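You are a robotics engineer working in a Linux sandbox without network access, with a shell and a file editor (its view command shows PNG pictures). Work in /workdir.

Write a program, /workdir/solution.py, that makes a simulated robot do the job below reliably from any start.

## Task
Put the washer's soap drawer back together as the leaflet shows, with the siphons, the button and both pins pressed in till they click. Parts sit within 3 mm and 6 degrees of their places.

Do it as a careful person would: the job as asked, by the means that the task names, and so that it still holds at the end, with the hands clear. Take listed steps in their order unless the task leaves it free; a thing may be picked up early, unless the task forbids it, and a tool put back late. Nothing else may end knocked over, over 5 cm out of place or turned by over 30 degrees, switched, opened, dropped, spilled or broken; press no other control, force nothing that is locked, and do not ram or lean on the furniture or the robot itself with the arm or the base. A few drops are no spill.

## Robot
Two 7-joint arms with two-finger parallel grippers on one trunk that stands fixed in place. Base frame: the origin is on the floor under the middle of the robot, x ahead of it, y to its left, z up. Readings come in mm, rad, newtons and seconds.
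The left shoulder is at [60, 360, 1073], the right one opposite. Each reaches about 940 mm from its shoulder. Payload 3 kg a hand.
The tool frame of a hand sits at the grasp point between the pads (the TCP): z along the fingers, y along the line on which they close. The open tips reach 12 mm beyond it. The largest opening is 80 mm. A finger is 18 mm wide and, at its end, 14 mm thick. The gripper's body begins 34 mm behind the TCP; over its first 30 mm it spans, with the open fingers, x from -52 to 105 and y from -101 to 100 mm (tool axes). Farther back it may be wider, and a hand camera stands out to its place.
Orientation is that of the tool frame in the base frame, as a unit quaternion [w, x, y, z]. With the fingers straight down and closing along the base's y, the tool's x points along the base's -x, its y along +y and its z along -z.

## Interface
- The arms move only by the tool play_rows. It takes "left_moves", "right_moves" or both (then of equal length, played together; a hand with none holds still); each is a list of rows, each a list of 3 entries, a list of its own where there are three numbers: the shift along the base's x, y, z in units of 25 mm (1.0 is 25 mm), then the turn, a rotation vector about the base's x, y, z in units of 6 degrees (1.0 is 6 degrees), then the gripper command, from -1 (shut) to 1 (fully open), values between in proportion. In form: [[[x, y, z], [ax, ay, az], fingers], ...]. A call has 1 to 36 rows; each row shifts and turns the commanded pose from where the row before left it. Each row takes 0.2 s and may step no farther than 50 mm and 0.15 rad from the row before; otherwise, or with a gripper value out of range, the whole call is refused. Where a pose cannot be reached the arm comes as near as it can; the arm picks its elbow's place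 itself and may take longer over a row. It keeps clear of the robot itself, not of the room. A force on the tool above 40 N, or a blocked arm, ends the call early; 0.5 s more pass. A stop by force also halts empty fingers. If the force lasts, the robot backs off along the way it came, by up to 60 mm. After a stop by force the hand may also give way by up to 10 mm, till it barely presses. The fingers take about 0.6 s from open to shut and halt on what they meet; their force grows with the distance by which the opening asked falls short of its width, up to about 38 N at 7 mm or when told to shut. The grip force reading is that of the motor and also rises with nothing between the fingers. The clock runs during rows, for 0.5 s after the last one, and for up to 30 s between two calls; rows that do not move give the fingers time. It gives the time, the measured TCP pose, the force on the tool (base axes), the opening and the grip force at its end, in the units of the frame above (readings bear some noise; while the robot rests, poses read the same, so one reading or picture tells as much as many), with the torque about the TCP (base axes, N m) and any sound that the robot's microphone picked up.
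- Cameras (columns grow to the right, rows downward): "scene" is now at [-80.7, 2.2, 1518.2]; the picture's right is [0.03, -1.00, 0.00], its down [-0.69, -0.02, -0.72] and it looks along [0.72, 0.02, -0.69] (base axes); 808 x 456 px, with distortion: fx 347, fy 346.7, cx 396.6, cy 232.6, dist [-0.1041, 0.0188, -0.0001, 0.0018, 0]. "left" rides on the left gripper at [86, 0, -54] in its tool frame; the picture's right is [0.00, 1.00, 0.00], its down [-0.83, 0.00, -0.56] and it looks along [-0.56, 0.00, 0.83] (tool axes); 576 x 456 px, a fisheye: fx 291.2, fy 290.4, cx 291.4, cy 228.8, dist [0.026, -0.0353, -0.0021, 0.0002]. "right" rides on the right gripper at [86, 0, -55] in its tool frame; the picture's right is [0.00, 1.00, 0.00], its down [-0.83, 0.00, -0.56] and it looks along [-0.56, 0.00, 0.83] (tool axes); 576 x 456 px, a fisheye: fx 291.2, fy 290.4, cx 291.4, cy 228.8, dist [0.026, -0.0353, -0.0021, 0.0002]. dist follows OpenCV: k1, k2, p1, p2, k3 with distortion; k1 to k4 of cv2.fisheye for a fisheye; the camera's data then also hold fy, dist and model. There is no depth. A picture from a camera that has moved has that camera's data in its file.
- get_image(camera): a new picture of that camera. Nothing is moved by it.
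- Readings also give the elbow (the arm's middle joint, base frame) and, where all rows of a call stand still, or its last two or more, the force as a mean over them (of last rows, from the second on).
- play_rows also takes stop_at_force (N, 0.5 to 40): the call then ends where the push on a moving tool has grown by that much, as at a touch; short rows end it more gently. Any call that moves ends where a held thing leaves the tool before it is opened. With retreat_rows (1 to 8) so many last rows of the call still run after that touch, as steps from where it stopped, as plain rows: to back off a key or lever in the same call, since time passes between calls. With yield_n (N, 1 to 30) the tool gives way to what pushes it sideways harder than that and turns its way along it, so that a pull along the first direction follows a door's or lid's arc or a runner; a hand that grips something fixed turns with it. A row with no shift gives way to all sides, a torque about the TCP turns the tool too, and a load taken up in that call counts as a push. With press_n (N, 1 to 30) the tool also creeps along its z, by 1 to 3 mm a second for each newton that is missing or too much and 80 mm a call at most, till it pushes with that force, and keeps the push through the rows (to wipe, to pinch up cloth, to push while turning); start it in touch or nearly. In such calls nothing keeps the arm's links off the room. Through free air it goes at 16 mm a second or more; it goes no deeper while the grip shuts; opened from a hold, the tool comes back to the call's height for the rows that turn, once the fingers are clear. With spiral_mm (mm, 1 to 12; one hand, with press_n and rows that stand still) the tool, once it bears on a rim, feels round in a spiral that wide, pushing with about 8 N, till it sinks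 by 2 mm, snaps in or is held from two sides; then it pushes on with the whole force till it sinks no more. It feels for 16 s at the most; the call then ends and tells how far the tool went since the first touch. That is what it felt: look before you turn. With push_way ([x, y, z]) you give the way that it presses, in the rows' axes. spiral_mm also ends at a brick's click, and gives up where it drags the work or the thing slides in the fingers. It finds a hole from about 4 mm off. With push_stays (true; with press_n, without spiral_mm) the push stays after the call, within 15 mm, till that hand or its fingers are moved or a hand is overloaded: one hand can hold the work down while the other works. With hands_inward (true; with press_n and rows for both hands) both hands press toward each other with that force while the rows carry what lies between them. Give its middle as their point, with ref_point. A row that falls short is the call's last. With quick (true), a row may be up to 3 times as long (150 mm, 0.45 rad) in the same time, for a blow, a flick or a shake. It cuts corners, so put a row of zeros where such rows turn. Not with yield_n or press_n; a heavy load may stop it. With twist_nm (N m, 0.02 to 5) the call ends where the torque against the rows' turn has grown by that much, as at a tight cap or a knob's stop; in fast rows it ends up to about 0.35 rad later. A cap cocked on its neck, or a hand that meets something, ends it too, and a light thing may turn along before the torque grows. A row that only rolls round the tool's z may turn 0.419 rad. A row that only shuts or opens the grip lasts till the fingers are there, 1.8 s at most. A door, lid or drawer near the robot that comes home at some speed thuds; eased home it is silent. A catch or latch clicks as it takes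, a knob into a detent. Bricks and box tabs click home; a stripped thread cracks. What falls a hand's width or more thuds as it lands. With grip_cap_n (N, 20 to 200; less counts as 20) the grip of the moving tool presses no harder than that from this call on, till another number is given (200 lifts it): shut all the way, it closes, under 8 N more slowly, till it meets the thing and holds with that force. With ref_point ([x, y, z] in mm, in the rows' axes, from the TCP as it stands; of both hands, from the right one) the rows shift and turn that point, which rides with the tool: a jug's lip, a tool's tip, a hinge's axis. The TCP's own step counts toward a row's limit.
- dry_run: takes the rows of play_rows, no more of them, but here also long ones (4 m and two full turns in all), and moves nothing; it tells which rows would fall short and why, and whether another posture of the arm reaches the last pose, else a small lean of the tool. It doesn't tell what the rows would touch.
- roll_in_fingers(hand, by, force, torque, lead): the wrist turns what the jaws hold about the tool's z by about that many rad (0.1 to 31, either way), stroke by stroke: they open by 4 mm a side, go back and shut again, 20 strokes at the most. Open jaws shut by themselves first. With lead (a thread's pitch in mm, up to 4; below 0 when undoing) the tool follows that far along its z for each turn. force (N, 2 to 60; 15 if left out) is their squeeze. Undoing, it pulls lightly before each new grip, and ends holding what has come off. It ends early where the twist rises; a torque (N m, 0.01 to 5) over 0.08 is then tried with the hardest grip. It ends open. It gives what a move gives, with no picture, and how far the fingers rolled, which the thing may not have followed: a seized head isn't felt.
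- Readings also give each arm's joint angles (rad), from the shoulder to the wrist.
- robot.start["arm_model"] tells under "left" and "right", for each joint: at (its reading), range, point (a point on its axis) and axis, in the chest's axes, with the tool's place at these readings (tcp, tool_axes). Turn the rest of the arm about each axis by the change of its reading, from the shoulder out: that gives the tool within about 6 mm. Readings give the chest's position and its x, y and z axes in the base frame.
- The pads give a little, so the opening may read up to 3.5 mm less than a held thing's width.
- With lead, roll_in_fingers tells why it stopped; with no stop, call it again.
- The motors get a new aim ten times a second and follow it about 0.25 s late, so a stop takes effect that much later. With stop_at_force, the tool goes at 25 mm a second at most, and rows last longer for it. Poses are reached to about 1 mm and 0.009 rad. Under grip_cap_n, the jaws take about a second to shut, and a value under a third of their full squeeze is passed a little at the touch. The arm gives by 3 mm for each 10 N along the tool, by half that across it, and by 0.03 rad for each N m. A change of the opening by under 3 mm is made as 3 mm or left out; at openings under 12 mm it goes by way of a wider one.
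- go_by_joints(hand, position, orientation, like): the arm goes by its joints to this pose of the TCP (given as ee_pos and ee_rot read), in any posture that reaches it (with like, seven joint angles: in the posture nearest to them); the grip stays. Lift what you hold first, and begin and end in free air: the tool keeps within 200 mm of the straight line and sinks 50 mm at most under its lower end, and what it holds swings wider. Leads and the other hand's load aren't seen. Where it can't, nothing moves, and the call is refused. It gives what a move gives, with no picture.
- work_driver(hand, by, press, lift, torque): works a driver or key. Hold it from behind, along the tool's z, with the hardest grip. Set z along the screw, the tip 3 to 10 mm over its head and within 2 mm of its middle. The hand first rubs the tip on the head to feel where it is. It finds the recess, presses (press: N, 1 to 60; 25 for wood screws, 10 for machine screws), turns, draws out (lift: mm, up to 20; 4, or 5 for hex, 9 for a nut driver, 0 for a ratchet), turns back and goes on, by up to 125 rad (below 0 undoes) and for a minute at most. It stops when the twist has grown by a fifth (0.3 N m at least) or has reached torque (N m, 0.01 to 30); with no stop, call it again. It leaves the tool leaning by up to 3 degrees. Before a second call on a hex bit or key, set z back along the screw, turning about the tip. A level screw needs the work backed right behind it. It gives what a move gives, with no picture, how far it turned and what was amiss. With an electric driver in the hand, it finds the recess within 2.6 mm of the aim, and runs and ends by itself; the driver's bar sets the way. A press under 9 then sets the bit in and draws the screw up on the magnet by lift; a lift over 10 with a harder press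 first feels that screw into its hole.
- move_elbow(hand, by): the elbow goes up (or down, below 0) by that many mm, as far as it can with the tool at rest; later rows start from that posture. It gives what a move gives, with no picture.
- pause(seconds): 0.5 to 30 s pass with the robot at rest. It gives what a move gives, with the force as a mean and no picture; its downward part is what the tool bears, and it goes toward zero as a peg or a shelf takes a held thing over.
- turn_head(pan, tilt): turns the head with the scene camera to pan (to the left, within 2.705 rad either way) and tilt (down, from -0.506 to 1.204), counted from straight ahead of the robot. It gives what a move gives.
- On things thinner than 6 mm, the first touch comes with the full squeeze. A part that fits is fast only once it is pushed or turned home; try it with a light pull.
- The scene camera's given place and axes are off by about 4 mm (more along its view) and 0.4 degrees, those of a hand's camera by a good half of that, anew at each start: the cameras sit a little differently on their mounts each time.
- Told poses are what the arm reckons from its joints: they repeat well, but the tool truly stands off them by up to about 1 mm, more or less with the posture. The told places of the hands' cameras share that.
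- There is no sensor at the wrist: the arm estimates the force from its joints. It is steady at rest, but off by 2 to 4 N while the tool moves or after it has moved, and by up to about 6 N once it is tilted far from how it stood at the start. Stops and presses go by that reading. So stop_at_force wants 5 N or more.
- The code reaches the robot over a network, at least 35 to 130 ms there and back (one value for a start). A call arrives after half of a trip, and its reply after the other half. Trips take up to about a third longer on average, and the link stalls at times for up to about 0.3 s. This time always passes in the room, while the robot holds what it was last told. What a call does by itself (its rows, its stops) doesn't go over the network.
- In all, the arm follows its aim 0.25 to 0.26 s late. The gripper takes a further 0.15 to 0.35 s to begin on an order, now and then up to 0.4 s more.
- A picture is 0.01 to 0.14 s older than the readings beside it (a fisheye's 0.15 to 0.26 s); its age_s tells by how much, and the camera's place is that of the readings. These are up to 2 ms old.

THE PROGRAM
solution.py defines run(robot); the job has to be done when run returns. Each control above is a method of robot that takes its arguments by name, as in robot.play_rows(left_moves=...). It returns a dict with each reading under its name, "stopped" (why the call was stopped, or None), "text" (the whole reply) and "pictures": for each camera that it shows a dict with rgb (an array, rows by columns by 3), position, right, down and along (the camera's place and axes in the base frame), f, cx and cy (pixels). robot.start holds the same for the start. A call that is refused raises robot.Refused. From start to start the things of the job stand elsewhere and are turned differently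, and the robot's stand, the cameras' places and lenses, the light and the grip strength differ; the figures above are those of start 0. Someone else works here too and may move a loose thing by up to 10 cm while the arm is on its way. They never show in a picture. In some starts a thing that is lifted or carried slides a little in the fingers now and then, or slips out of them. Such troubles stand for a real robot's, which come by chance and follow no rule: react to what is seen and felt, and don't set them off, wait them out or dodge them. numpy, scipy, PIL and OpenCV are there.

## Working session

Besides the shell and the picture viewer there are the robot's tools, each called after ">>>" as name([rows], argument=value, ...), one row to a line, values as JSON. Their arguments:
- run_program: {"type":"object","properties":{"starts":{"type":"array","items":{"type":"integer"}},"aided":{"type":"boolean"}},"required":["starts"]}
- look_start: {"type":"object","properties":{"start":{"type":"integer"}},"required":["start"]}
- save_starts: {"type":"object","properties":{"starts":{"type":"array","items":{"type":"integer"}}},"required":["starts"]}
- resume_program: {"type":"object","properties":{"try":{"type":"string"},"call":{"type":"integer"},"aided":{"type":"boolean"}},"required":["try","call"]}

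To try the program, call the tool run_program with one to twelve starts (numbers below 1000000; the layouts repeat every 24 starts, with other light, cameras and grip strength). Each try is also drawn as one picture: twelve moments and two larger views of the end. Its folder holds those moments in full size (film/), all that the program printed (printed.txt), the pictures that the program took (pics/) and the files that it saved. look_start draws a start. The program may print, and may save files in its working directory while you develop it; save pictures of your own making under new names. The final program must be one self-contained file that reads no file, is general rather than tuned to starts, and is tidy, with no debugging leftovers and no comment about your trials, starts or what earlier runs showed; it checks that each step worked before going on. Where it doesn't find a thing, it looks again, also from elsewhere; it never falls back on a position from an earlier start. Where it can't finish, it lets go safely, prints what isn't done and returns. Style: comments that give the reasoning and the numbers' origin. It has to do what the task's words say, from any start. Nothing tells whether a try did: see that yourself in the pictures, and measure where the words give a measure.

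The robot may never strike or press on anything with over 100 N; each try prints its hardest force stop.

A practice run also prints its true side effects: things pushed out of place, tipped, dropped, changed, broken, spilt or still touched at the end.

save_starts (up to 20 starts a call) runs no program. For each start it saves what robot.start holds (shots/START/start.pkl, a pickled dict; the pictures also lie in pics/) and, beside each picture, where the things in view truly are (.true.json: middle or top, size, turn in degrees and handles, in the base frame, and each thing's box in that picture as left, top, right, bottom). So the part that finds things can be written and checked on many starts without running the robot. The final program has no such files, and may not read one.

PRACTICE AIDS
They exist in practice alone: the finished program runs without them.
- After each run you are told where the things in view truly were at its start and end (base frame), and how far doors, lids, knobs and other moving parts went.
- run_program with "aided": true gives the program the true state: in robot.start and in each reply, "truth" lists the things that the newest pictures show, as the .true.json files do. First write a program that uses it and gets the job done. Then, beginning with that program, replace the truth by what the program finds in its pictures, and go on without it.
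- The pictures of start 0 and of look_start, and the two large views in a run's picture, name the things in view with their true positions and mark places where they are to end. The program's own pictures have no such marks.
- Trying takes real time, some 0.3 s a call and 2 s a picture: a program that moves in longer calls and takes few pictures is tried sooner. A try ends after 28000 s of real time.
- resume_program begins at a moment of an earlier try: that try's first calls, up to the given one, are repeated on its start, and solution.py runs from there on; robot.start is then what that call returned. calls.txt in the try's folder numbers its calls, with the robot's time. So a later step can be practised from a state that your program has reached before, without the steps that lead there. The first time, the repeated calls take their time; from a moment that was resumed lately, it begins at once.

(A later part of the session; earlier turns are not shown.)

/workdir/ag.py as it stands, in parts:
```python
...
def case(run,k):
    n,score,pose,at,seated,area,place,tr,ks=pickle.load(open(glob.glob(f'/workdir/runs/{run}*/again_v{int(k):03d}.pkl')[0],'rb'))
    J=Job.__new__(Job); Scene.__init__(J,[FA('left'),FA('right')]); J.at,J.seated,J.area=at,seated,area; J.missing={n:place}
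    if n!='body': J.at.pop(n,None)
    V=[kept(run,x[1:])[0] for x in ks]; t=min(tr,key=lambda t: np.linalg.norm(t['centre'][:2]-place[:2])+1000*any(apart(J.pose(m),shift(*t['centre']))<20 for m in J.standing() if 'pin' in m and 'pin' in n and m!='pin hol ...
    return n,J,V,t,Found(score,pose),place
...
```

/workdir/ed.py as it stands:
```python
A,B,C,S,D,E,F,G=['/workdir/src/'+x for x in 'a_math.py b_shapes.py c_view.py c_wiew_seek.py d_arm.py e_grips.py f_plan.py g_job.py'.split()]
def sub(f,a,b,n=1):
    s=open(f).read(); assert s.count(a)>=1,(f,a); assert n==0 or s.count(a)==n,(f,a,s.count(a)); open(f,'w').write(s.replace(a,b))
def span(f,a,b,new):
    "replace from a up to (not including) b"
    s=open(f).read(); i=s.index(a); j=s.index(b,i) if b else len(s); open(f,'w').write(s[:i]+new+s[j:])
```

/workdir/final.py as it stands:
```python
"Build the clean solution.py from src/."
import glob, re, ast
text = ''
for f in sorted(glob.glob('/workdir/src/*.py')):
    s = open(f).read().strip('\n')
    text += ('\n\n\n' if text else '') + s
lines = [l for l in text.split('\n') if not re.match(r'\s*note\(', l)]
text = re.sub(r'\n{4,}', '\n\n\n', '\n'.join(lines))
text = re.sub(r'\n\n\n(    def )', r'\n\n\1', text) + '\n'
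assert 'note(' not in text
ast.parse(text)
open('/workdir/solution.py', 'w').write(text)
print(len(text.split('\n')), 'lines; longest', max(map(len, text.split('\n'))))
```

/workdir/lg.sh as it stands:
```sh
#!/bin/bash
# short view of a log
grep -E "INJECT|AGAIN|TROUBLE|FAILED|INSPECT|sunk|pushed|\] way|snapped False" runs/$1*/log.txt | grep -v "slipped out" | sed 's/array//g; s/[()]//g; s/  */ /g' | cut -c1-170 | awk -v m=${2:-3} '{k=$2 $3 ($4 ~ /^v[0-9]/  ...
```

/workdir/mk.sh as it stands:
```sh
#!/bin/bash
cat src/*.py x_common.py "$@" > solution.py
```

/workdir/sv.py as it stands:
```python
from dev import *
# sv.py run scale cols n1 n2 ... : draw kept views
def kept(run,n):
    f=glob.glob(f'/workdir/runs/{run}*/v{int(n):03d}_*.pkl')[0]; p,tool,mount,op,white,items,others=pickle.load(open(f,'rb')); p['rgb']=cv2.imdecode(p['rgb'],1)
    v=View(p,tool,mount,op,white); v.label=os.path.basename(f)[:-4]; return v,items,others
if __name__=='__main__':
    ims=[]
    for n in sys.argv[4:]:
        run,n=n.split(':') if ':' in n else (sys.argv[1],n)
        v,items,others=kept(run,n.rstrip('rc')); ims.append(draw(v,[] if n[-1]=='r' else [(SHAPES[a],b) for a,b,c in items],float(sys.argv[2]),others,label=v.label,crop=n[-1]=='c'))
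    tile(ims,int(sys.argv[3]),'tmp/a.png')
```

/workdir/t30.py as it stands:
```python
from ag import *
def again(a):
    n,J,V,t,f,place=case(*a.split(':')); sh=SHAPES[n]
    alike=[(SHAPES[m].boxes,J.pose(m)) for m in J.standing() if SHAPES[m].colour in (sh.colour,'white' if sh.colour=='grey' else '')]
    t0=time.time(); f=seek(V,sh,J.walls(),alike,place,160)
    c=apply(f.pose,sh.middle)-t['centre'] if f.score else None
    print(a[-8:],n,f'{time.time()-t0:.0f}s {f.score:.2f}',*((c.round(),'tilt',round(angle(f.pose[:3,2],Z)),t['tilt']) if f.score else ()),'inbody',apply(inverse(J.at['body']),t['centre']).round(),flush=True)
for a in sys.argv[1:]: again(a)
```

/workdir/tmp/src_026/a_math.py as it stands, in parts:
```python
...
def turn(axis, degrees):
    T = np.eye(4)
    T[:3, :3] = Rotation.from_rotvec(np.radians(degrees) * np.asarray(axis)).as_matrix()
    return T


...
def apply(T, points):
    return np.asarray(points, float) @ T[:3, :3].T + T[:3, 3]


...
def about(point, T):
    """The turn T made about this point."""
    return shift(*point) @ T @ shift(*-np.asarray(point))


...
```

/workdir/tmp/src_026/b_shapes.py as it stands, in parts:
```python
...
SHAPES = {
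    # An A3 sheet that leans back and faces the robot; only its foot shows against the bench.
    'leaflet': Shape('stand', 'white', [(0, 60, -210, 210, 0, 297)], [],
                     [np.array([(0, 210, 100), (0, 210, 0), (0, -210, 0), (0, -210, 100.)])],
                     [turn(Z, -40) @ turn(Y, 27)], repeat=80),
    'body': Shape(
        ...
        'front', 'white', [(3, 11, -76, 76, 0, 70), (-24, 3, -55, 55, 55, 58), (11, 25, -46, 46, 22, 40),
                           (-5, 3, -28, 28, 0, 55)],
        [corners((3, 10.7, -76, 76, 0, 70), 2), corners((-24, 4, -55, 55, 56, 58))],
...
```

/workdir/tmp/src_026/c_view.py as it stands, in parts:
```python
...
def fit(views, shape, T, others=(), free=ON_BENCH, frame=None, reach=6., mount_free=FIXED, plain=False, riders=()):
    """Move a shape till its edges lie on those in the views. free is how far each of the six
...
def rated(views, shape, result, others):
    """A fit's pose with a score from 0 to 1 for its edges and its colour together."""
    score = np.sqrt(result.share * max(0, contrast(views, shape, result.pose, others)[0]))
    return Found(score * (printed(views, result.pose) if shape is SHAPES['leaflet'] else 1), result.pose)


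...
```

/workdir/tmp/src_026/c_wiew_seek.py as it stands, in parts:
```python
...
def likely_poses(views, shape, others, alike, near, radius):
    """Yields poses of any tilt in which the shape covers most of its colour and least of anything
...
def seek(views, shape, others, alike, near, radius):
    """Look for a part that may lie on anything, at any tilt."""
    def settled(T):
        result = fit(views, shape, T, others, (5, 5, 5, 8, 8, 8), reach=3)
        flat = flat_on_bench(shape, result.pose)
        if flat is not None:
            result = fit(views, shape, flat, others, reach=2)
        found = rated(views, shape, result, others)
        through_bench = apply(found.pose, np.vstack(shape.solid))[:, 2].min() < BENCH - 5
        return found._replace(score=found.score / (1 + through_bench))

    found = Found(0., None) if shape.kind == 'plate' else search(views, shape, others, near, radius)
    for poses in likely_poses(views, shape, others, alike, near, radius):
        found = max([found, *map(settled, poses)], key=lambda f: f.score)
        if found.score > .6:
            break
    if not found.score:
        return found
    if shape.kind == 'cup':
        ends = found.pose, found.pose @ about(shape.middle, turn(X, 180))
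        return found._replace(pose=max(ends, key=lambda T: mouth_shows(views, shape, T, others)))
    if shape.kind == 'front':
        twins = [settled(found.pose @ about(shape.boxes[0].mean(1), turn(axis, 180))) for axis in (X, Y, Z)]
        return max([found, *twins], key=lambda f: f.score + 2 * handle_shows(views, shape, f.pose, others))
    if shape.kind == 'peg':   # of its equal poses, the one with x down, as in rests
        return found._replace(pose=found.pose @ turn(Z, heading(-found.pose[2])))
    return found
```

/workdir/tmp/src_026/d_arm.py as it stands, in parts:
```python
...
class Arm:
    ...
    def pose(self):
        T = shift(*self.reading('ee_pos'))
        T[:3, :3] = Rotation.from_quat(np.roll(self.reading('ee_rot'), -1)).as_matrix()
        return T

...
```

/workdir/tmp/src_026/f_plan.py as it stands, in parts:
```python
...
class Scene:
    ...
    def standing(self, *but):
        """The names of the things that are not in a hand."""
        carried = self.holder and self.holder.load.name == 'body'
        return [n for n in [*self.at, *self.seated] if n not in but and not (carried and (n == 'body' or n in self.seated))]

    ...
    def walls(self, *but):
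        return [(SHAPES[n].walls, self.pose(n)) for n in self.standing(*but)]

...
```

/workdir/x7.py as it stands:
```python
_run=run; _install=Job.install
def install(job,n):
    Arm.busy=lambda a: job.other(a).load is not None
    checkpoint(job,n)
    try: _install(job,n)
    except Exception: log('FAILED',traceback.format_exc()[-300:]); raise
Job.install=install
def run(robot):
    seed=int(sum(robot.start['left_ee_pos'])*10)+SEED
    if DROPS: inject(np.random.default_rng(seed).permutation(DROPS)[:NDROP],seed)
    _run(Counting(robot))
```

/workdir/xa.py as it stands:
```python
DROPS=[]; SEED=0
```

View /workdir/tmp/a.png

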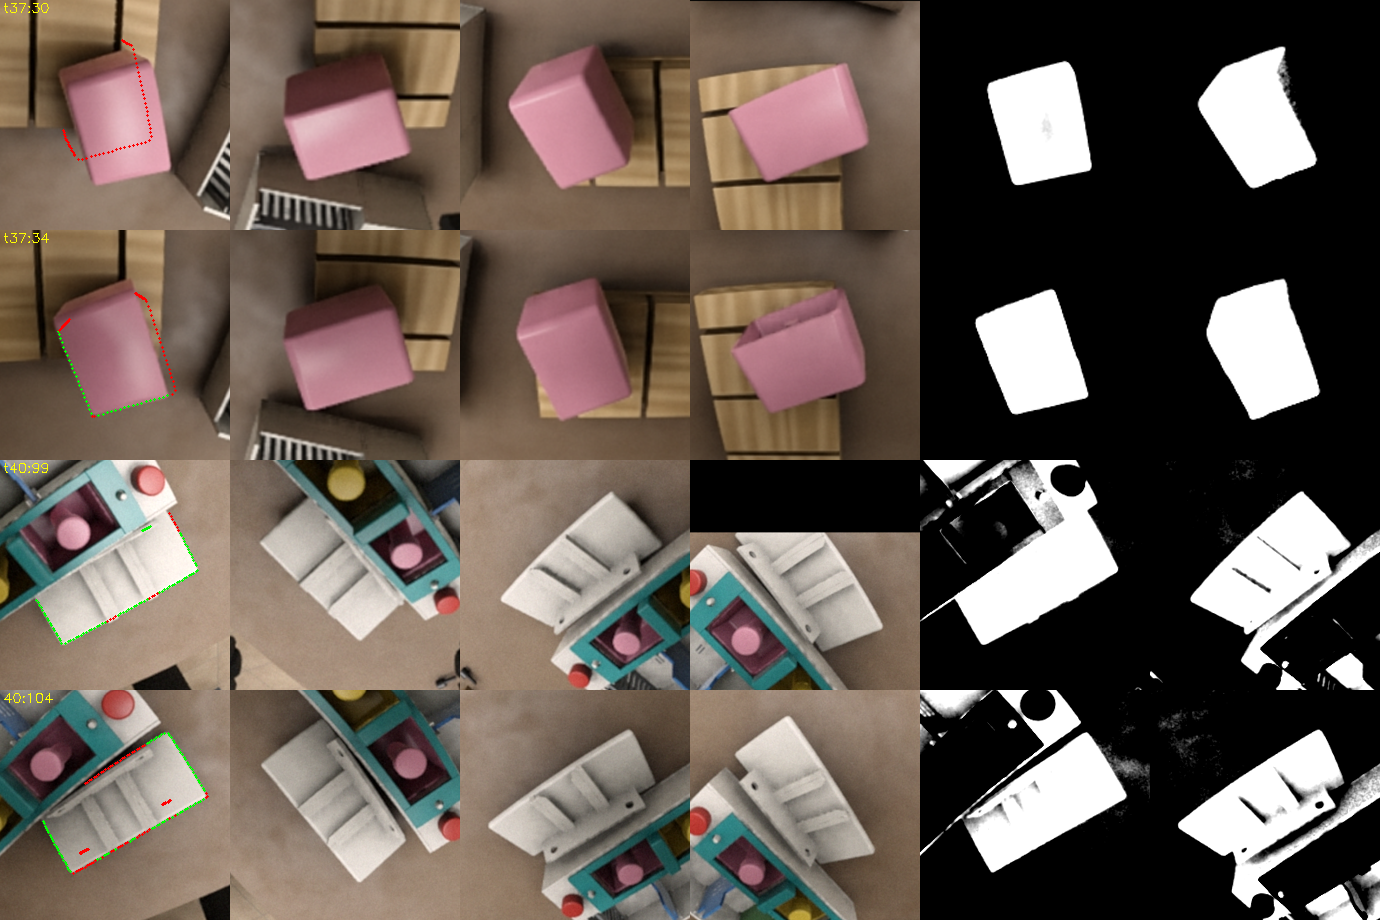

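```bash
cd /workdir && cat > t39.py <<'EOF'
from ag import *
for a in sys.argv[1:]:
    n,J,V,t,f,place=case(*a.split(':')); sh=SHAPES[n]; others=J.walls()
    alike=[(SHAPES[m].boxes,J.pose(m)) for m in J.standing() if SHAPES[m].colour in (sh.colour,'white' if sh.colour=='grey' else '')]
    print(a,t['centre'],t['yaw'],t['tilt'],t['size'] if 'size' in t else '')
    for poses in likely_poses(V,sh,others,alike,place,160):
        for T in poses:
            r=fit(V,sh,T,others,(5,5,5,8,8,8),reach=3); r2=fit(V,sh,r.pose,others,(5,5,5,8,8,8),reach=3); r3=fit(V,sh,T,others,(5,5,5,8,8,8),reach=6)
            print('  ',(apply(T,sh.middle)-t['centre']).round(),T[2,:3].round(2),*[f'{q.share:.2f}/{rated(V,sh,q,others).score:.2f} {(apply(q.pose,sh.middle)-t["centre"]).round()}' for q in (r,r2,r3)])
        print('--')
EOF
python t39.py 026_start37:30 026_start37:34
```

```text
026_start37:30 [764.0, 330.0, 786.0] -161.0 88 [62.0, 50.0, 44.0]
   [-1. -1.  7.] [-0.99  0.08 -0.07] 0.29/0.28 [-1. -2.  3.] 0.29/0.28 [-1. -2.  2.] 0.29/0.28 [-1. -2.  3.]
   [-3. -1.  9.] [-0.92 -0.02  0.38] 0.26/0.26 [-4. -1.  6.] 0.25/0.25 [-3. -1.  5.] 0.35/0.37 [-2. -5. -4.]
   [-2.  1.  7.] [-1.    0.02  0.07] 0.25/0.27 [-3.  1.  4.] 0.28/0.29 [-2. -0.  3.] 0.29/0.27 [-1. -0.  2.]
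   [-4.  0. 10.] [-0.95 -0.07  0.31] 0.25/0.25 [-4. -1.  6.] 0.26/0.26 [-4. -1.  5.] 0.30/0.32 [-3. -4. -2.]
--
026_start37:34 [764.0, 330.0, 786.0] -161.0 88 [62.0, 50.0, 44.0]
   [-0. -2.  6.] [-1.    0.08 -0.  ] 0.26/0.28 [-1. -1.  2.] 0.26/0.28 [-1. -1.  1.] 0.30/0.34 [ 1. -1. -1.]
   [ 0. -3.  7.] [-1.    0.02 -0.06] 0.29/0.30 [-1. -2.  5.] 0.30/0.31 [-3. -1.  2.] 0.31/0.31 [-3. -1.  1.]
   [ 0. -2.  5.] [-1.   -0.02 -0.02] 0.31/0.32 [-2. -2.  2.] 0.48/0.48 [-3. -1. -6.] 0.36/0.38 [-3. -2. -3.]
   [-2. -1.  6.] [-1.   -0.02  0.03] 0.33/0.34 [-1. -1.  4.] 0.33/0.34 [-1. -1.  5.] 0.39/0.41 [-2. -1. -6.]
--
```

```bash
cd /workdir; ls runs/*/again_v*.pkl | sed 's#runs/##; s#/again_v0*#:#; s#.pkl##' | tr '\n' ' '
```

```text
022_start32:4 022_start32:21 022_start32:36 022_start32:40 022_start32:44 022_start32:48 022_start32:52 022_start32:56 022_start32:60 022_start32:64 022_start32:68 022_start32:72 022_start32:76 022_start32:80 022_start32:84 022_start32:88 022_start32:92 022_start32:96 022_start32:100 022_start32:104 022_start32:108 022_start32:112 022_start32:116 022_start32:120 022_start32:125 022_start32:137 022_start32:141 022_start32:146 022_start32:151 022_start32:161 022_start32:166 022_start32:176 022_start32:192 022_start32:196 022_start32:200 022_start32:204 022_start32:208 022_start32:212 022_start32:216 022_start32:220 022_start32:224 022_start32:228 022_start32:232 022_start32:236 022_start32:240 022_start32:244 022_start32:248 022_start32:252 022_start32:256 022_start32:260 022_start32:264 022_start32:268 022_start32:272 022_start32:285 022_start32:302 022_start32:332 022_start32:340 022_start32:345 022_start32:350 022_start32:355 022_start32:359 022_start32:364 022_start32:369 022_start32:373 022_start32:378 022_start38:2 022_start38:34 022_start38:60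 022_start38:72 022_start38:83 022_start38:93 022_start38:106 022_start38:114 022_start38:118 022_start38:122 022_start38:126 022_start38:130 022_start38:134 022_start38:138 022_start38:142 022_start38:146 022_start38:150 022_start38:154 022_start38:158 022_start38:162 022_start38:166 022_start38:170 022_start38:174 022_start38:178 022_start38:182 022_start38:186 022_start38:191 022_start38:196 022_start38:208 022_start38:212 022_start38:216 022_start38:220 022_start38:224 022_start38:228 022_start38:232 022_start38:236 022_start38:240 022_start38:244 022_start38:248 022_start38:252 022_start38:256 022_start38:260 022_start38:264 022_start38:268 022_start38:272 022_start38:276 022_start38:280 022_start38:284 022_start38:288 022_start38:293 022_start38:308 022_start38:320 022_start38:333 024_start25:35 024_start25:54 024_start25:73 024_start25:85 024_start26:15 024_start26:19 024_start26:23 024_start28:20 024_start28:30 024_start28:48 024_start28:72 024_start28:77 024_start28:82 024_start28:87 024_start28:92 024_start28:97 024_start28:102 024_start28:107 024_start28:112 024_start28:117 024_start28:122 024_start30:32 024_start30:40 024_start30:78 025_start26:15 025_start26:62 025_start26:77 025_start26:82 025_start26:87 025_start26:101 025_start28:20 025_start28:25 025_start28:36 025_start28:41 025_start28:46 025_start28:63 025_start28:82 025_start28:87 025_start28:99 025_start28:116 025_start28:124 025_start28:129 025_start28:134 025_start28:139 025_start28:144 025_start28:149 025_start28:154 025_start28:159 025_start28:164 025_start28:169 025_start30:33 025_start30:48 025_start30:82 025_start34:15 025_start34:25 025_start34:30 025_start34:77 025_start34:82 025_start34:87 025_start34:92 025_start34:106 025_start34:111 025_start36:33 025_start36:48 025_start36:56 025_start36:61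 025_start36:66 025_start36:71 025_start36:76 025_start36:81 025_start36:86 025_start36:91 025_start36:96 025_start36:101 026_start36:43 026_start36:55 026_start36:80 026_start36:94 026_start37:5 026_start37:30 026_start37:34 026_start39:10 026_start39:25 026_start39:45 026_start39:49 026_start39:68 026_start40:20 026_start40:31 026_start40:49 026_start40:61 026_start40:66 026_start40:86 026_start40:99 026_start40:104 026_start40:109 026_start40:114 026_start40:119 026_start40:124 026_start41:5 026_start41:25 026_start41:40 026_start41:52 026_start41:67 026_start41:84 
```

```bash
cd /workdir && cat > tmp/e1.py <<'EOF'
from ed import *
sub(B,"(-5, 3, -28, 28, 0, 55)]","(-5, 3, -26.5, 26.5, 0, 55)]")
sub(S,"""    if shape.kind == 'cup':
        ends =""","""    if shape.kind == 'cup':   # its three sizes are much alike, so try it on its other faces
        quarters = [turn(a, 90) @ turn(b, 90) for a, b in itertools.product((X, Y, Z), (0 * X, X)) if a @ b == 0]
        found = max([found, *(settled(found.pose @ about(shape.middle, R), 6) for R in quarters)], key=lambda f: f.score)
        ends =""")
sub(S,"""    def settled(T):
        result = fit(views, shape, T, others, (5, 5, 5, 8, 8, 8), reach=3)""","""    def settled(T, reach=3):
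        result = fit(views, shape, T, others, (5, 5, 5, 8, 8, 8), reach=reach)""")
EOF
cp tmp/e1.py e1.py && python e1.py && rm e1.py && cat base.py sv.py | head -30 && python t30.py 026_start37:30 026_start37:34 026_start40:99 026_start40:104 025_start28:20 025_start28:25 025_start34:25 025_start34:30 026_start39:25 026_start41:25 026_start40:31 024_start28:20 024_start30:32
```

```text
import numpy as np, cv2, pickle
from scipy.spatial.transform import Rotation as Rot
np.set_printoptions(precision=2,suppress=True,linewidth=170)
def q2R(q): return Rot.from_quat([q[1],q[2],q[3],q[0]]).as_matrix()
def R2q(R):
    q=Rot.from_matrix(R).as_quat(); return [q[3],q[0],q[1],q[2]]
def Rz(a): return Rot.from_euler('z',a,degrees=True).as_matrix()
def Ry(a): return Rot.from_euler('y',a,degrees=True).as_matrix()
def Rx(a): return Rot.from_euler('x',a,degrees=True).as_matrix()
def unit(v): return v/np.maximum(np.linalg.norm(v,axis=-1,keepdims=True),1e-9)
def dot(a,b): return (a*b).sum(-1)
DOWN=np.diag([-1.,1,-1])
CAM_P=np.array([86.,0,-54.5]); CAM_A=np.array([-.5624,0,.8269])
SH={'left':np.array([60.,360,1073]),'right':np.array([60.,-360,1073])}
L1,L2=np.hypot(316,82.5),np.hypot(384,82.5); A1,A2=np.arctan2(82.5,316),np.arctan2(82.5,384)
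def ik(h,p,R,psi=0.):
    p=np.asarray(p,float).reshape(-1,3); R=np.asarray(R).reshape(-1,3,3)
    z=R[:,:,2]; v=p-207*z-SH[h]; r=unit(v-dot(v,z)[:,None]*z)
    for _ in range(6):
        w=v-88*r; d=np.linalg.norm(w,axis=1); a=w/d[:,None]; dc=np.clip(d,150,L1+L2-.01)
        up=unit(np.array([0,0,1.])-a[:,2:]*a); up=up*np.cos(psi)+np.cross(a,up)*np.sin(psi)
        b1=np.arccos((L1**2+dc**2-L2**2)/(2*L1*dc)); b2=np.arccos((L2**2+dc**2-L1**2)/(2*L2*dc))
        f=a*np.cos(b2+A2)[:,None]-up*np.sin(b2+A2)[:,None]
        r=unit(r+2*unit(f-dot(f,z)[:,None]*z))
    y4=np.cross(up,a); y6=np.cross(r,z)
    q5=np.arctan2(dot(np.cross(y4,y6),f),dot(y4,y6)); q6=np.arctan2(dot(f,r),dot(f,z))
    q7=np.arctan2(dot(np.cross(y6,R[:,:,1]),z),dot(y6,R[:,:,1]))
    s=1 if h=='right' else -1
    q7=(s*q7+np.pi+.785)%(2*np.pi)-np.pi-.785
    return d,s*q5,q6,q7
art37:30 softener cup 6s 0.66 [ 0.  2. -1.] tilt 89 88 inbody [-194.  -34.   46.]
art37:34 softener cup 5s 0.65 [1. 1. 1.] tilt 88 88 inbody [-194.  -34.   46.]
art40:99 front 11s 0.78 [ 3. -1.  5.] tilt 117 117 inbody [-43. 107.  25.]
rt40:104 front 7s 0.62 [3. 0. 7.] tilt 113 117 inbody [-41. 107.  25.]
art28:20 bleach cup 6s 0.83 [-1. -0.  1.] tilt 0 0 inbody [ 138. -258.   22.]
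art28:25 bleach cup 6s 0.80 [0. 0. 0.] tilt 0 0 inbody [ 147. -159.   22.]
art34:25 bleach cup 6s 0.78 [-0.  1. -1.] tilt 0 0 inbody [  53. -124.   22.]
art34:30 bleach cup 6s 0.78 [-0.  0. -2.] tilt 0 0 inbody [ 120. -189.   22.]
art39:25 bleach cup 6s 0.87 [1. 0. 0.] tilt 42 42 inbody [-32.  38.  62.]
art41:25 bleach cup 6s 0.78 [ 0. -0. -1.] tilt 0 0 inbody [-193.   68.   22.]
art40:31 softener cup 6s 0.82 [ 0.  0. -0.] tilt 0 0 inbody [ 37. 106.  22.]
art28:20 bleach cup 6s 0.83 [-1.  0.  1.] tilt 0 0 inbody [ 137. -261.   22.]
art30:32 softener siphon 6s 0.88 [-0.  0. -0.] tilt 86 87 inbody [-126.  -10.   10.]
```

```bash
cd /workdir && python - <<'EOF'
from ed import *
sub(S,"quarters = [turn(a, 90) @ turn(b, 90) for a, b in itertools.product((X, Y, Z), (0 * X, X)) if a @ b == 0]",
"quarters = [turn(X, 90), turn(Y, 90), turn(Z, 90), turn(Y, 90) @ turn(X, 90), turn(Z, 90) @ turn(X, 90)]")
EOF
./mk.sh xa.py x7.py && python -c "import ast;ast.parse(open('solution.py').read())"; ls runs/026_start41 | grep -v "^v[0-9]\|^cp_\|^again"; ls runs | tail -8
```

```text
calls.txt
end.pkl
film
film.png
log.txt
pics
printed.txt
solution.py
025_start30
025_start34
025_start36
026_start36
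026_start37
026_start39
026_start40
026_start41
```

>>> run_program(starts=[48,49,50,51,52,53])

```text
start 48: the program ran to its end; ended at 892 s after 462 calls; force stops 1, the hardest at 40 N; side effects: none; picture: runs/027_start48/film.png
truly, at the start (base frame, mm): soap drawer body middle [764.0, 7.0, 772.0], turned -104.0 degrees; strainer middle [787.0, 323.0, 778.0], turned -89.0 degrees; gel gate middle [788.0, 273.0, 779.0], turned -89.0 degrees; prewash divider middle [786.0, 373.0, 778.0], turned -89.0 degrees; softener cup middle [787.0, 454.0, 762.0], turned 60.0 degrees; bleach cup middle [669.0, 226.0, 762.0], turned -1.0 degrees; cup cover middle [620.0, -65.0, 749.0], turned -87.0 degrees; drawer front middle [907.0, -243.0, 775.0], turned 77.0 degrees; softener siphon middle [641.0, -345.0, 751.0], turned -39.0 degrees; bleach siphon middle [737.0, -461.0, 751.0], turned 81.0 degrees; release button middle [692.0, -260.0, 751.0], turned 82.0 degrees; locking pin middle [701.0, -205.0, 748.0], turned 153.0 degrees; locking pin middle [625.0, -263.0, 748.0], turned 101.0 degrees; draining block middle [787.0, 323.0, 751.0], turned -89.0 degrees; pin holder middle [780.0, -350.0, 752.0], turned -90.0 degrees
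truly, at the end (base frame, mm): soap drawer body middle [689.0, 30.0, 772.0], turned -89.0 degrees; strainer middle [660.0, 126.0, 776.0], turned 91.0 degrees; gel gate middle [661.0, 59.0, 777.0], turned 91.0 degrees; prewash divider middle [662.0, -1.0, 777.0], turned -89.0 degrees; softener cup middle [727.0, 67.0, 766.0], turned 91.0 degrees; bleach cup middle [729.0, -1.0, 766.0], turned -89.0 degrees; cup cover middle [728.0, 33.0, 804.0], turned 91.0 degrees; drawer front middle [691.0, -87.0, 775.0], turned -89.0 degrees; softener siphon middle [727.0, 67.0, 781.0], turned -90.0 degrees; bleach siphon middle [729.0, -1.0, 781.0], turned -60.0 degrees; release button middle [726.0, 134.0, 794.0], turned -178.0 degrees; locking pin middle [733.0, -70.0, 796.0], turned 171.0 degrees; locking pin middle [649.0, -72.0, 796.0], turned -166.0 degrees
All parts were fitted.

start 49: the program ran to its end; ended at 877 s after 463 calls; force stops 0; side effects: none; picture: runs/027_start49/film.png
truly, at the start (base frame, mm): soap drawer body middle [759.0, 48.0, 772.0], turned -68.0 degrees; strainer middle [858.0, 300.0, 778.0], turned -91.0 degrees; gel gate middle [858.0, 250.0, 779.0], turned -91.0 degrees; prewash divider middle [859.0, 350.0, 778.0], turned -91.0 degrees; softener cup middle [681.0, 255.0, 762.0], turned 111.0 degrees; bleach cup middle [586.0, 439.0, 762.0], turned -25.0 degrees; cup cover middle [572.0, 81.0, 749.0], turned 106.0 degrees; drawer front middle [616.0, -176.0, 775.0], turned 130.0 degrees; softener siphon middle [580.0, -339.0, 751.0], turned 80.0 degrees; bleach siphon middle [781.0, -185.0, 751.0], turned -82.0 degrees; release button middle [844.0, -140.0, 751.0], turned 119.0 degrees; locking pin middle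 [899.0, -118.0, 748.0], turned -68.0 degrees; locking pin middle [605.0, -274.0, 748.0], turned 89.0 degrees
truly, at the end (base frame, mm): soap drawer body middle [663.0, 49.0, 772.0], turned -82.0 degrees; strainer middle [621.0, 140.0, 776.0], turned 98.0 degrees; gel gate middle [631.0, 73.0, 777.0], turned 98.0 degrees; prewash divider middle [639.0, 14.0, 777.0], turned 98.0 degrees; softener cup middle [696.0, 90.0, 766.0], turned -82.0 degrees; bleach cup middle [705.0, 23.0, 766.0], turned 98.0 degrees; cup cover middle [700.0, 56.0, 804.0], turned -82.0 degrees; drawer front middle [680.0, -67.0, 775.0], turned -81.0 degrees; softener siphon middle [696.0, 90.0, 781.0], turned -90.0 degrees; bleach siphon middle [705.0, 23.0, 781.0], turned -83.0 degrees; release button middle [686.0, 156.0, 794.0], turned 175.0 degrees; locking pin middle [719.0, -46.0, 796.0], turned 128.0 degrees; locking pin middle [636.0, -58.0, 796.0], turned 172.0 degrees
All parts were fitted.

start 50: the program ran to its end; ended at 742 s after 408 calls; force stops 0; side effects: none; picture: runs/027_start50/film.png
truly, at the start (base frame, mm): soap drawer body middle [721.0, 29.0, 772.0], turned 83.0 degrees; strainer middle [628.0, 300.0, 778.0], turned -88.0 degrees; gel gate middle [629.0, 250.0, 779.0], turned -88.0 degrees; prewash divider middle [626.0, 349.0, 778.0], turned -88.0 degrees; softener cup middle [530.0, 431.0, 762.0], turned -171.0 degrees; bleach cup middle [418.0, 239.0, 762.0], turned -157.0 degrees; cup cover middle [431.0, -117.0, 749.0], turned 62.0 degrees; drawer front middle [779.0, -198.0, 775.0], turned 178.0 degrees; softener siphon middle [510.0, -379.0, 751.0], turned 65.0 degrees; bleach siphon middle [595.0, -274.0, 751.0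], turned 55.0 degrees; release button middle [438.0, -300.0, 751.0], turned -146.0 degrees; locking pin middle [655.0, -163.0, 748.0], turned -75.0 degrees; locking pin middle [541.0, -157.0, 748.0], turned -132.0 degrees; draining block middle [628.0, 300.0, 751.0], turned -88.0 degrees; pin holder middle [630.0, -350.0, 752.0], turned -90.0 degrees; leaflet middle [926.0, 76.0, 873.0], turned -91.0 degrees
truly, at the end (base frame, mm): soap drawer body middle [649.0, 50.0, 772.0], turned 173.0 degrees; strainer middle [747.0, 65.0, 776.0], turned 173.0 degrees; gel gate middle [680.0, 74.0, 777.0], turned 173.0 degrees; prewash divider middle [621.0, 82.0, 777.0], turned 173.0 degrees; softener cup middle [679.0, 6.0, 766.0], turned -7.0 degrees; bleach cup middle [611.0, 15.0, 766.0], turned 173.0 degrees; cup cover middle [645.0, 11.0, 804.0], turned 173.0 degrees; drawer front middle [533.0, 65.0, 775.0], turned 173.0 degrees; softener siphon middle [679.0, 6.0, 781.0], turned 171.0 degrees; bleach siphon middle [611.0, 15.0, 781.0], turned -170.0 degrees; release button middle [745.0, -2.0, 794.0], turned 83.0 degrees; locking pin middle [543.0, 21.0, 796.0], turned -104.0 degrees; locking pin middle [554.0, 105.0, 796.0], turned -107.0 degrees; pin holder middle [630.0, -350.0, 752.0], turned -90.0 degrees; draining block middle [628.0, 299.0, 751.0], turned -88.0 degrees
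All parts were fitted.

start 51: the program ran to its end; ended at 904 s after 473 calls; force stops 0; side effects: none; picture: runs/027_start51/film.png
truly, at the start (base frame, mm): soap drawer body middle [660.0, 189.0, 772.0], turned 82.0 degrees; strainer middle [638.0, 425.0, 778.0], turned -91.0 degrees; gel gate middle [638.0, 375.0, 779.0], turned -91.0 degrees; prewash divider middle [639.0, 475.0, 778.0], turned -91.0 degrees; softener cup middle [548.0, 591.0, 762.0], turned 140.0 degrees; bleach cup middle [502.0, 344.0, 762.0], turned 4.0 degrees; cup cover middle [498.0, 196.0, 749.0], turned -78.0 degrees; drawer front middle [789.0, -24.0, 775.0], turned 178.0 degrees; softener siphon middle [506.0, -6.0, 751.0], turned 84.0 degrees; bleach siphon middle [621.0, 10.0, 751.0], turned -72.0 degrees; release button middle [685.0, -315.0, 751.0], turned -25.0 degrees; locking pin middle [736.0, -175.0, 748.0], turned -104.0 degrees; locking pin middle [683.0, -44.0, 748.0], turned -95.0 degrees; draining block middle [638.0, 425.0, 751.0], turned -91.0 degrees; pin holder middle [680.0, -250.0, 752.0], turned -90.0 degrees
truly, at the end (base frame, mm): soap drawer body middle [696.0, 229.0, 772.0], turned -174.0 degrees; strainer middle [788.0, 266.0, 776.0], turned -174.0 degrees; gel gate middle [722.0, 260.0, 777.0], turned -174.0 degrees; prewash divider middle [662.0, 254.0, 777.0], turned -174.0 degrees; softener cup middle [736.0, 194.0, 766.0], turned -174.0 degrees; bleach cup middle [669.0, 187.0, 766.0], turned -174.0 degrees; cup cover middle [702.0, 191.0, 804.0], turned 6.0 degrees; drawer front middle [580.0, 216.0, 775.0], turned -174.0 degrees; softener siphon middle [736.0, 194.0, 781.0], turned -167.0 degrees; bleach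 siphon middle [669.0, 187.0, 781.0], turned -172.0 degrees; release button middle [803.0, 201.0, 794.0], turned -71.0 degrees; locking pin middle [591.0, 260.0, 796.0], turned -73.0 degrees; locking pin middle [600.0, 177.0, 796.0], turned 176.0 degrees; draining block middle [638.0, 425.0, 751.0], turned -91.0 degrees
All parts were fitted.

start 52: the program ran to its end; ended at 714 s after 392 calls; force stops 0; side effects: none; picture: runs/027_start52/film.png
truly, at the start (base frame, mm): soap drawer body middle [793.0, 140.0, 772.0], turned 93.0 degrees; strainer middle [694.0, 366.0, 778.0], turned -87.0 degrees; gel gate middle [697.0, 316.0, 779.0], turned -87.0 degrees; prewash divider middle [691.0, 416.0, 778.0], turned -87.0 degrees; softener cup middle [628.0, 511.0, 762.0], turned -159.0 degrees; bleach cup middle [549.0, 430.0, 762.0], turned -177.0 degrees; cup cover middle [628.0, -25.0, 749.0], turned -97.0 degrees; drawer front middle [837.0, -131.0, 775.0], turned -105.0 degrees; softener siphon middle [709.0, -188.0, 751.0], turned 155.0 degrees; bleach siphon middle [523.0, -334.0, 751.0], turned 129.0 degrees; release button middle [582.0, -269.0, 751.0], turned -46.0 degrees; locking pin middle [715.0, -31.0, 748.0], turned 4.0 degrees; locking pin middle [900.0, -215.0, 748.0], turned -20.0 degrees; pin holder middle [730.0, -300.0, 752.0], turned -90.0 degrees; draining block middle [694.0, 366.0, 751.0], turned -87.0 degrees
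truly, at the end (base frame, mm): soap drawer body middle [701.0, 179.0, 772.0], turned -177.0 degrees; strainer middle [795.0, 212.0, 776.0], turned -177.0 degrees; gel gate middle [728.0, 208.0, 777.0], turned -177.0 degrees; prewash divider middle [668.0, 205.0, 777.0], turned -177.0 degrees; softener cup middle [739.0, 143.0, 766.0], turned 3.0 degrees; bleach cup middle [670.0, 138.0, 766.0], turned 3.0 degrees; cup cover middle [705.0, 140.0, 804.0], turned 3.0 degrees; drawer front middle [584.0, 173.0, 775.0], turned -177.0 degrees; softener siphon middle [739.0, 143.0, 781.0], turned -174.0 degrees; bleach siphon middle [670.0, 138.0, 781.0], turned -174.0 degrees; release button middle [806.0, 146.0, 794.0], turned -85.0 degrees; locking pin middle [602.0, 131.0, 796.0], turned -76.0 degrees; locking pin middle [597.0, 215.0, 796.0], turned -96.0 degrees
All parts were fitted.

start 53: the program ran to its end; ended at 417 s after 209 calls; force stops 0; side effects: none; picture: runs/027_start53/film.png
truly, at the start (base frame, mm): soap drawer body middle [774.0, -3.0, 772.0], turned 4.0 degrees; strainer middle [761.0, 206.0, 778.0], turned -51.0 degrees; gel gate middle [793.0, 167.0, 779.0], turned -51.0 degrees; prewash divider middle [730.0, 245.0, 778.0], turned -51.0 degrees; softener cup middle [579.0, 252.0, 762.0], turned -82.0 degrees; bleach cup middle [688.0, 419.0, 762.0], turned 8.0 degrees; cup cover middle [557.0, 83.0, 749.0], turned 89.0 degrees; drawer front middle [564.0, -254.0, 775.0], turned -57.0 degrees; softener siphon middle [603.0, -467.0, 751.0], turned 44.0 degrees; bleach siphon middle [618.0, -353.0, 751.0], turned -2.0 degrees; release button middle [836.0, -194.0, 751.0], turned 134.0 degrees; locking pin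 middle [552.0, -119.0, 748.0], turned -108.0 degrees; locking pin middle [678.0, -149.0, 748.0], turned -153.0 degrees; pin holder middle [730.0, -350.0, 752.0], turned -90.0 degrees; draining block middle [761.0, 206.0, 751.0], turned -51.0 degrees
truly, at the end (base frame, mm): soap drawer body middle [644.0, 45.0, 772.0], turned 168.0 degrees; strainer middle [761.0, 206.0, 778.0], turned -51.0 degrees; gel gate middle [678.0, 66.0, 777.0], turned -12.0 degrees; prewash divider middle [619.0, 78.0, 777.0], turned -12.0 degrees; softener cup middle [579.0, 252.0, 762.0], turned -82.0 degrees; bleach cup middle [688.0, 419.0, 762.0], turned 8.0 degrees; cup cover middle [703.0, 330.0, 749.0], turned -150.0 degrees; drawer front middle [564.0, -254.0, 775.0], turned -57.0 degrees; softener siphon middle [603.0, -467.0, 751.0], turned 44.0 degrees; bleach siphon middle [618.0, -353.0, 751.0], turned -2.0 degrees; release button middle [836.0, -194.0, 751.0], turned 134.0 degrees; locking pin middle [552.0, -119.0, 748.0], turned -108.0 degrees; locking pin middle [678.0, -149.0, 748.0], turned -153.0 degrees
Stopped: the strainer could not be fitted.
Not fitted: strainer, bleach cup, softener cup, bleach siphon, softener siphon, cover, button, front, first pin, second pin.
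```

```bash
cd /workdir; cut -c1-200 runs/027_start53/log.txt | sed -n 1,75p
```

```text
[20] found strainer 0.43 [761.  206.6 745.9]
[20] == checkpoint body
[22] locate cover v001 0.88 0.89/559 [ 1.3  0.2 -0.2  0.   0.  -0.1]
[27] grasp cover 11.0 12
[30] load cover v002 0.76/626 [-0.2 -0.   0.5  0.3 -0.3  0. ] 11.0
[34] locate cover v003 0.88 0.89/556 [-0.3  0.5 -0.2  0.   0.   0.2]
[36] locate body v004 0.86 0.86/457 [ 0.2 -0.9 -1.4  0.   0.  -0.2]
[41] grasp body 58.0 58
[44] load body v005 0.58/349 [ 0.   0.2  0.1  0.1 -0.4  0.2] 58.0
[48] locate body v006 0.94 0.98/453 [-1.7  0.7 -1.4  0.   0.  -0.7]
[48] == checkpoint divider
[50] locate divider v007 0.97 0.98/89 [-1.7  0.1 -0.7  0.   1.8 -0. ]
[55] grasp divider 43.2 44.0
[58] locate body v008 0.97 0.97/216 [-0.3  0.6 -1.3  0.   0.   0.1]
[58] load divider v009 0.98/149 [-1.2  0.   0.6  0.2  1.7  0.1] 43.2
[60] locate body v010 0.98 0.99/230 [-0.3 -0.9 -1.5  0.   0.  -0. ]
[60] load divider v011 0.98/149 [-1.1  0.   0.5  0.1  1.7  0.1] 43.2
[62] down [-1.4  0.3 53.6  0.2 -0.2 -0.2] F [-0.2 -0.3  0.2] 43.2
[65] down [-0.4 -0.1  0.4  0.  -0.1 -0.2] F [-0.7  1.2  4.7] 43.2
[68] SEATED divider true []
[68] == checkpoint gate
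[70] locate gate v012 0.97 0.97/92 [-0.9  0.1 -1.1  0.1  0.  -0.5]
[75] grasp gate 31.2 32.0
[78] locate body v013 0.96 0.96/309 [-0.4 -0.5 -1.5  0.   0.  -0.2]
[78] load gate v014 0.99/146 [-0.6 -0.   0.7 -0.1  0.4 -0.1] 31.2
[80] locate body v015 0.97 0.98/331 [-0.2  0.1 -1.6  0.   0.   0.1]
[80] load gate v016 0.99/147 [-0.7  0.   0.7 -0.1  0.5 -0.1] 31.2
[82] down [-0.6  0.1 54.4  0.2 -0.3  0.2] F [ 0.4 -0.3 -0.1] 31.2
[85] down [ 0.2  0.1 -0.2  0.1 -0.3  0.2] F [-0.8  0.1  2.8] 31.2
[88] SEATED gate true []
[88] == checkpoint strainer
[90] locate strainer v017 0.52 0.54/92 [ 0.8 -0.2 -0.3  0.  -0.3  0.2]
[90] TROUBLE the strainer was not where it had been
[98] AGAIN strainer v018 0.64 [761.3 206.4 777.6] tilt 0 in body [ -76.9 -182.1   37.6] true []
[100] locate strainer v022 0.52 0.52/91 [ 0.8 -0.1 -0.3 -0.1 -0.3  0.3]
[100] TROUBLE the strainer was not where it had been
[108] AGAIN strainer v023 0.63 [761.1 206.3 777.8] tilt 0 in body [ -76.7 -181.9   37.8] true []
[110] locate strainer v027 0.49 0.50/91 [-0.1 -0.2 -0.3 -0.   0.9 -0.1]
[110] TROUBLE the strainer was not where it had been
[118] AGAIN strainer v028 0.61 [761.5 206.5 777.8] tilt 0 in body [ -77.  -182.2   37.8] true []
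[120] locate strainer v032 0.50 0.53/90 [ 0.1  0.4 -0.3  0.   0.6 -0. ]
[120] TROUBLE the strainer was not where it had been
[128] AGAIN strainer v033 0.63 [761.4 206.3 777.7] tilt 0 in body [ -77.  -182.    37.7] true []
[130] locate strainer v037 0.51 0.52/91 [-0.3  0.3 -0.3 -0.   0.8 -0.1]
[130] TROUBLE the strainer was not where it had been
[131] travel left 860 1.0 0.1 [-0.3  0.8  0.7  1.4 -0.6  1.1 -2.6]
[138] AGAIN strainer v038 0.65 [761.3 206.3 777.6] tilt 0 in body [ -76.9 -182.    37.6] true []
[140] locate strainer v042 0.49 0.51/90 [ 0.2  0.3 -0.3  0.   0.3 -0.2]
[140] TROUBLE the strainer was not where it had been
[141] travel left 860 0.8 0.4 [-0.3  0.8  0.7  1.4 -0.6  1.1 -2.6]
[148] AGAIN strainer v043 0.64 [761.2 206.2 777.7] tilt 0 in body [ -76.8 -181.9   37.7] true []
[150] locate strainer v047 0.50 0.52/90 [-0.2  0.  -0.3  0.   0.9 -0. ]
[150] TROUBLE the strainer was not where it had been
[151] travel left 860 1.0 0.5 [-0.4  0.8  0.8  1.4 -0.6  1.1 -2.6]
[158] AGAIN strainer v048 0.61 [761.2 206.3 777.9] tilt 0 in body [ -76.8 -182.    37.9] true []
[160] locate strainer v052 0.52 0.53/90 [ 0.6  0.  -0.3  0.  -0.1  0. ]
[160] TROUBLE the strainer was not where it had been
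[161] travel left 860 0.6 0.3 [-0.4  0.9  0.8  1.4 -0.7  1.1 -2.6]
[168] AGAIN strainer v053 0.67 [761.4 206.4 777.6] tilt 0 in body [ -77.  -182.1   37.6] true []
[170] locate strainer v057 0.51 0.52/92 [ 0.7  0.6 -0.2  0.1 -0.2 -0.2]
[170] TROUBLE the strainer was not where it had been
[171] travel left 860 0.8 0.3 [-0.4  0.9  0.8  1.4 -0.7  1.2 -2.6]
[178] AGAIN strainer v058 0.63 [761.3 206.2 777.7] tilt 0 in body [ -76.9 -181.8   37.7] true []
[180] locate strainer v062 0.52 0.52/91 [ 0.3  0.1 -0.3 -0.1  0.5  0.1]
[180] TROUBLE the strainer was not where it had been
[181] travel left 861 1.7 0.5 [-0.4  0.9  0.9  1.4 -0.7  1.2 -2.6]
[188] AGAIN strainer v063 0.66 [761.2 206.3 777.8] tilt 0 in body [ -76.7 -181.9   37.8] true []
[190] locate strainer v067 0.49 0.51/92 [ 0.6  0.1 -0.3 -0.  -0.4 -0.2]
[190] TROUBLE the strainer was not where it had been
[191] travel left 859 1.2 0.5 [-0.4  0.9  0.9  1.4 -0.7  1.2 -2.6]
[198] AGAIN strainer v068 0.62 [761.2 206.2 777.7] tilt 0 in body [ -76.8 -181.8   37.7] true []
[200] locate strainer v072 0.52 0.53/91 [-0.2  0.3 -0.3 -0.   0.3 -0.3]
[200] TROUBLE the strainer was not where it had been
[201] travel left 862 0.4 0.3 [-0.4  0.9  0.9  1.4 -0.8  1.2 -2.5]
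[203] travel left 930 0.0 0.2 [-0.3  0.8  0.7  1.4 -0.6  1.1 -1.1]
```

```bash
cd /workdir && for s in 48 49 50 51 52; do echo == $s; ./lg.sh 027_start$s; done; grep -n "40 N\|above 40\|blocked" runs/027_start48/log.txt | cut -c1-300
```

```text
== 48
[70] AGAIN divider v008 0.68 [631.9 -23. 776. ] tilt 174 in body [ 56.5 -58.5 36. ] true []
[70] way divider right pinch w3 o15 lean-15 [ 0. -7.9 -1.6] [-0. -0.3 1. ]
[202] AGAIN bleach siphon v041 0.92 [ 720.2 -400.3 750. ] tilt 87 in body [435.6 22.6 10. ] true []
[340] way front right seat w8 o24 lean20 [ 6.9 0. 73.9] [-0. -0.3 -0.9]
[461] INSPECT divider:0.89/116 gate:0.96/134 strainer:0.82/119 bleach cup:NONE softener cup:NONE bleach siphon:0.67/142 softener siphon:0.72/146 cover:0.77/1464 button:0.
== 49
[364] AGAIN first pin v075 0.78 [ 850.8 -157.8 746.7] tilt 91 in body [233.8 155.9 6.7] true []
[462] INSPECT divider:0.98/125 gate:0.92/135 strainer:0.88/120 bleach cup:NONE softener cup:NONE bleach siphon:0.77/146 softener siphon:0.81/144 cover:0.80/1176 button:1.
== 50
[98] TROUBLE the bleach cup was not where it had been
[109] AGAIN bleach cup v020 0.88 [464. 211.9 763.6] tilt 0 in body [ 207.6 -134.6 23.6] true []
[407] INSPECT divider:0.97/183 gate:0.98/129 strainer:0.87/123 bleach cup:NONE softener cup:NONE bleach siphon:0.74/140 softener siphon:0.75/142 cover:0.82/1115 button:0.
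== 51
[322] AGAIN front v063 0.67 [666.6 31.9 769.9] tilt 113 in body [ 54.8 193.1 29.9] true []
[322] way front left pinch w53 o65 lean15 [-11.8 0. 35.1] [1. 0. 0.1]
[358] TROUBLE the first pin was not where it had been
[369] AGAIN first pin v075 0.57 [ 640.6 -194.6 748.4] tilt 92 in body [106.6 415.7 8.4] true []
[472] INSPECT divider:0.96/117 gate:1.00/126 strainer:0.90/134 bleach cup:NONE softener cup:NONE bleach siphon:0.76/136 softener siphon:0.82/142 cover:0.86/1023 button:0.
== 52
[391] INSPECT divider:0.99/120 gate:0.99/136 strainer:0.94/146 bleach cup:NONE softener cup:NONE bleach siphon:0.66/137 softener siphon:0.69/144 cover:0.78/1027 button:0.
21:[77]    >> stopped in row 1 (right hand): the force on the tool passed its limit at 40 N (the readings are from after the stop); the commanded pose is now the measured one
```

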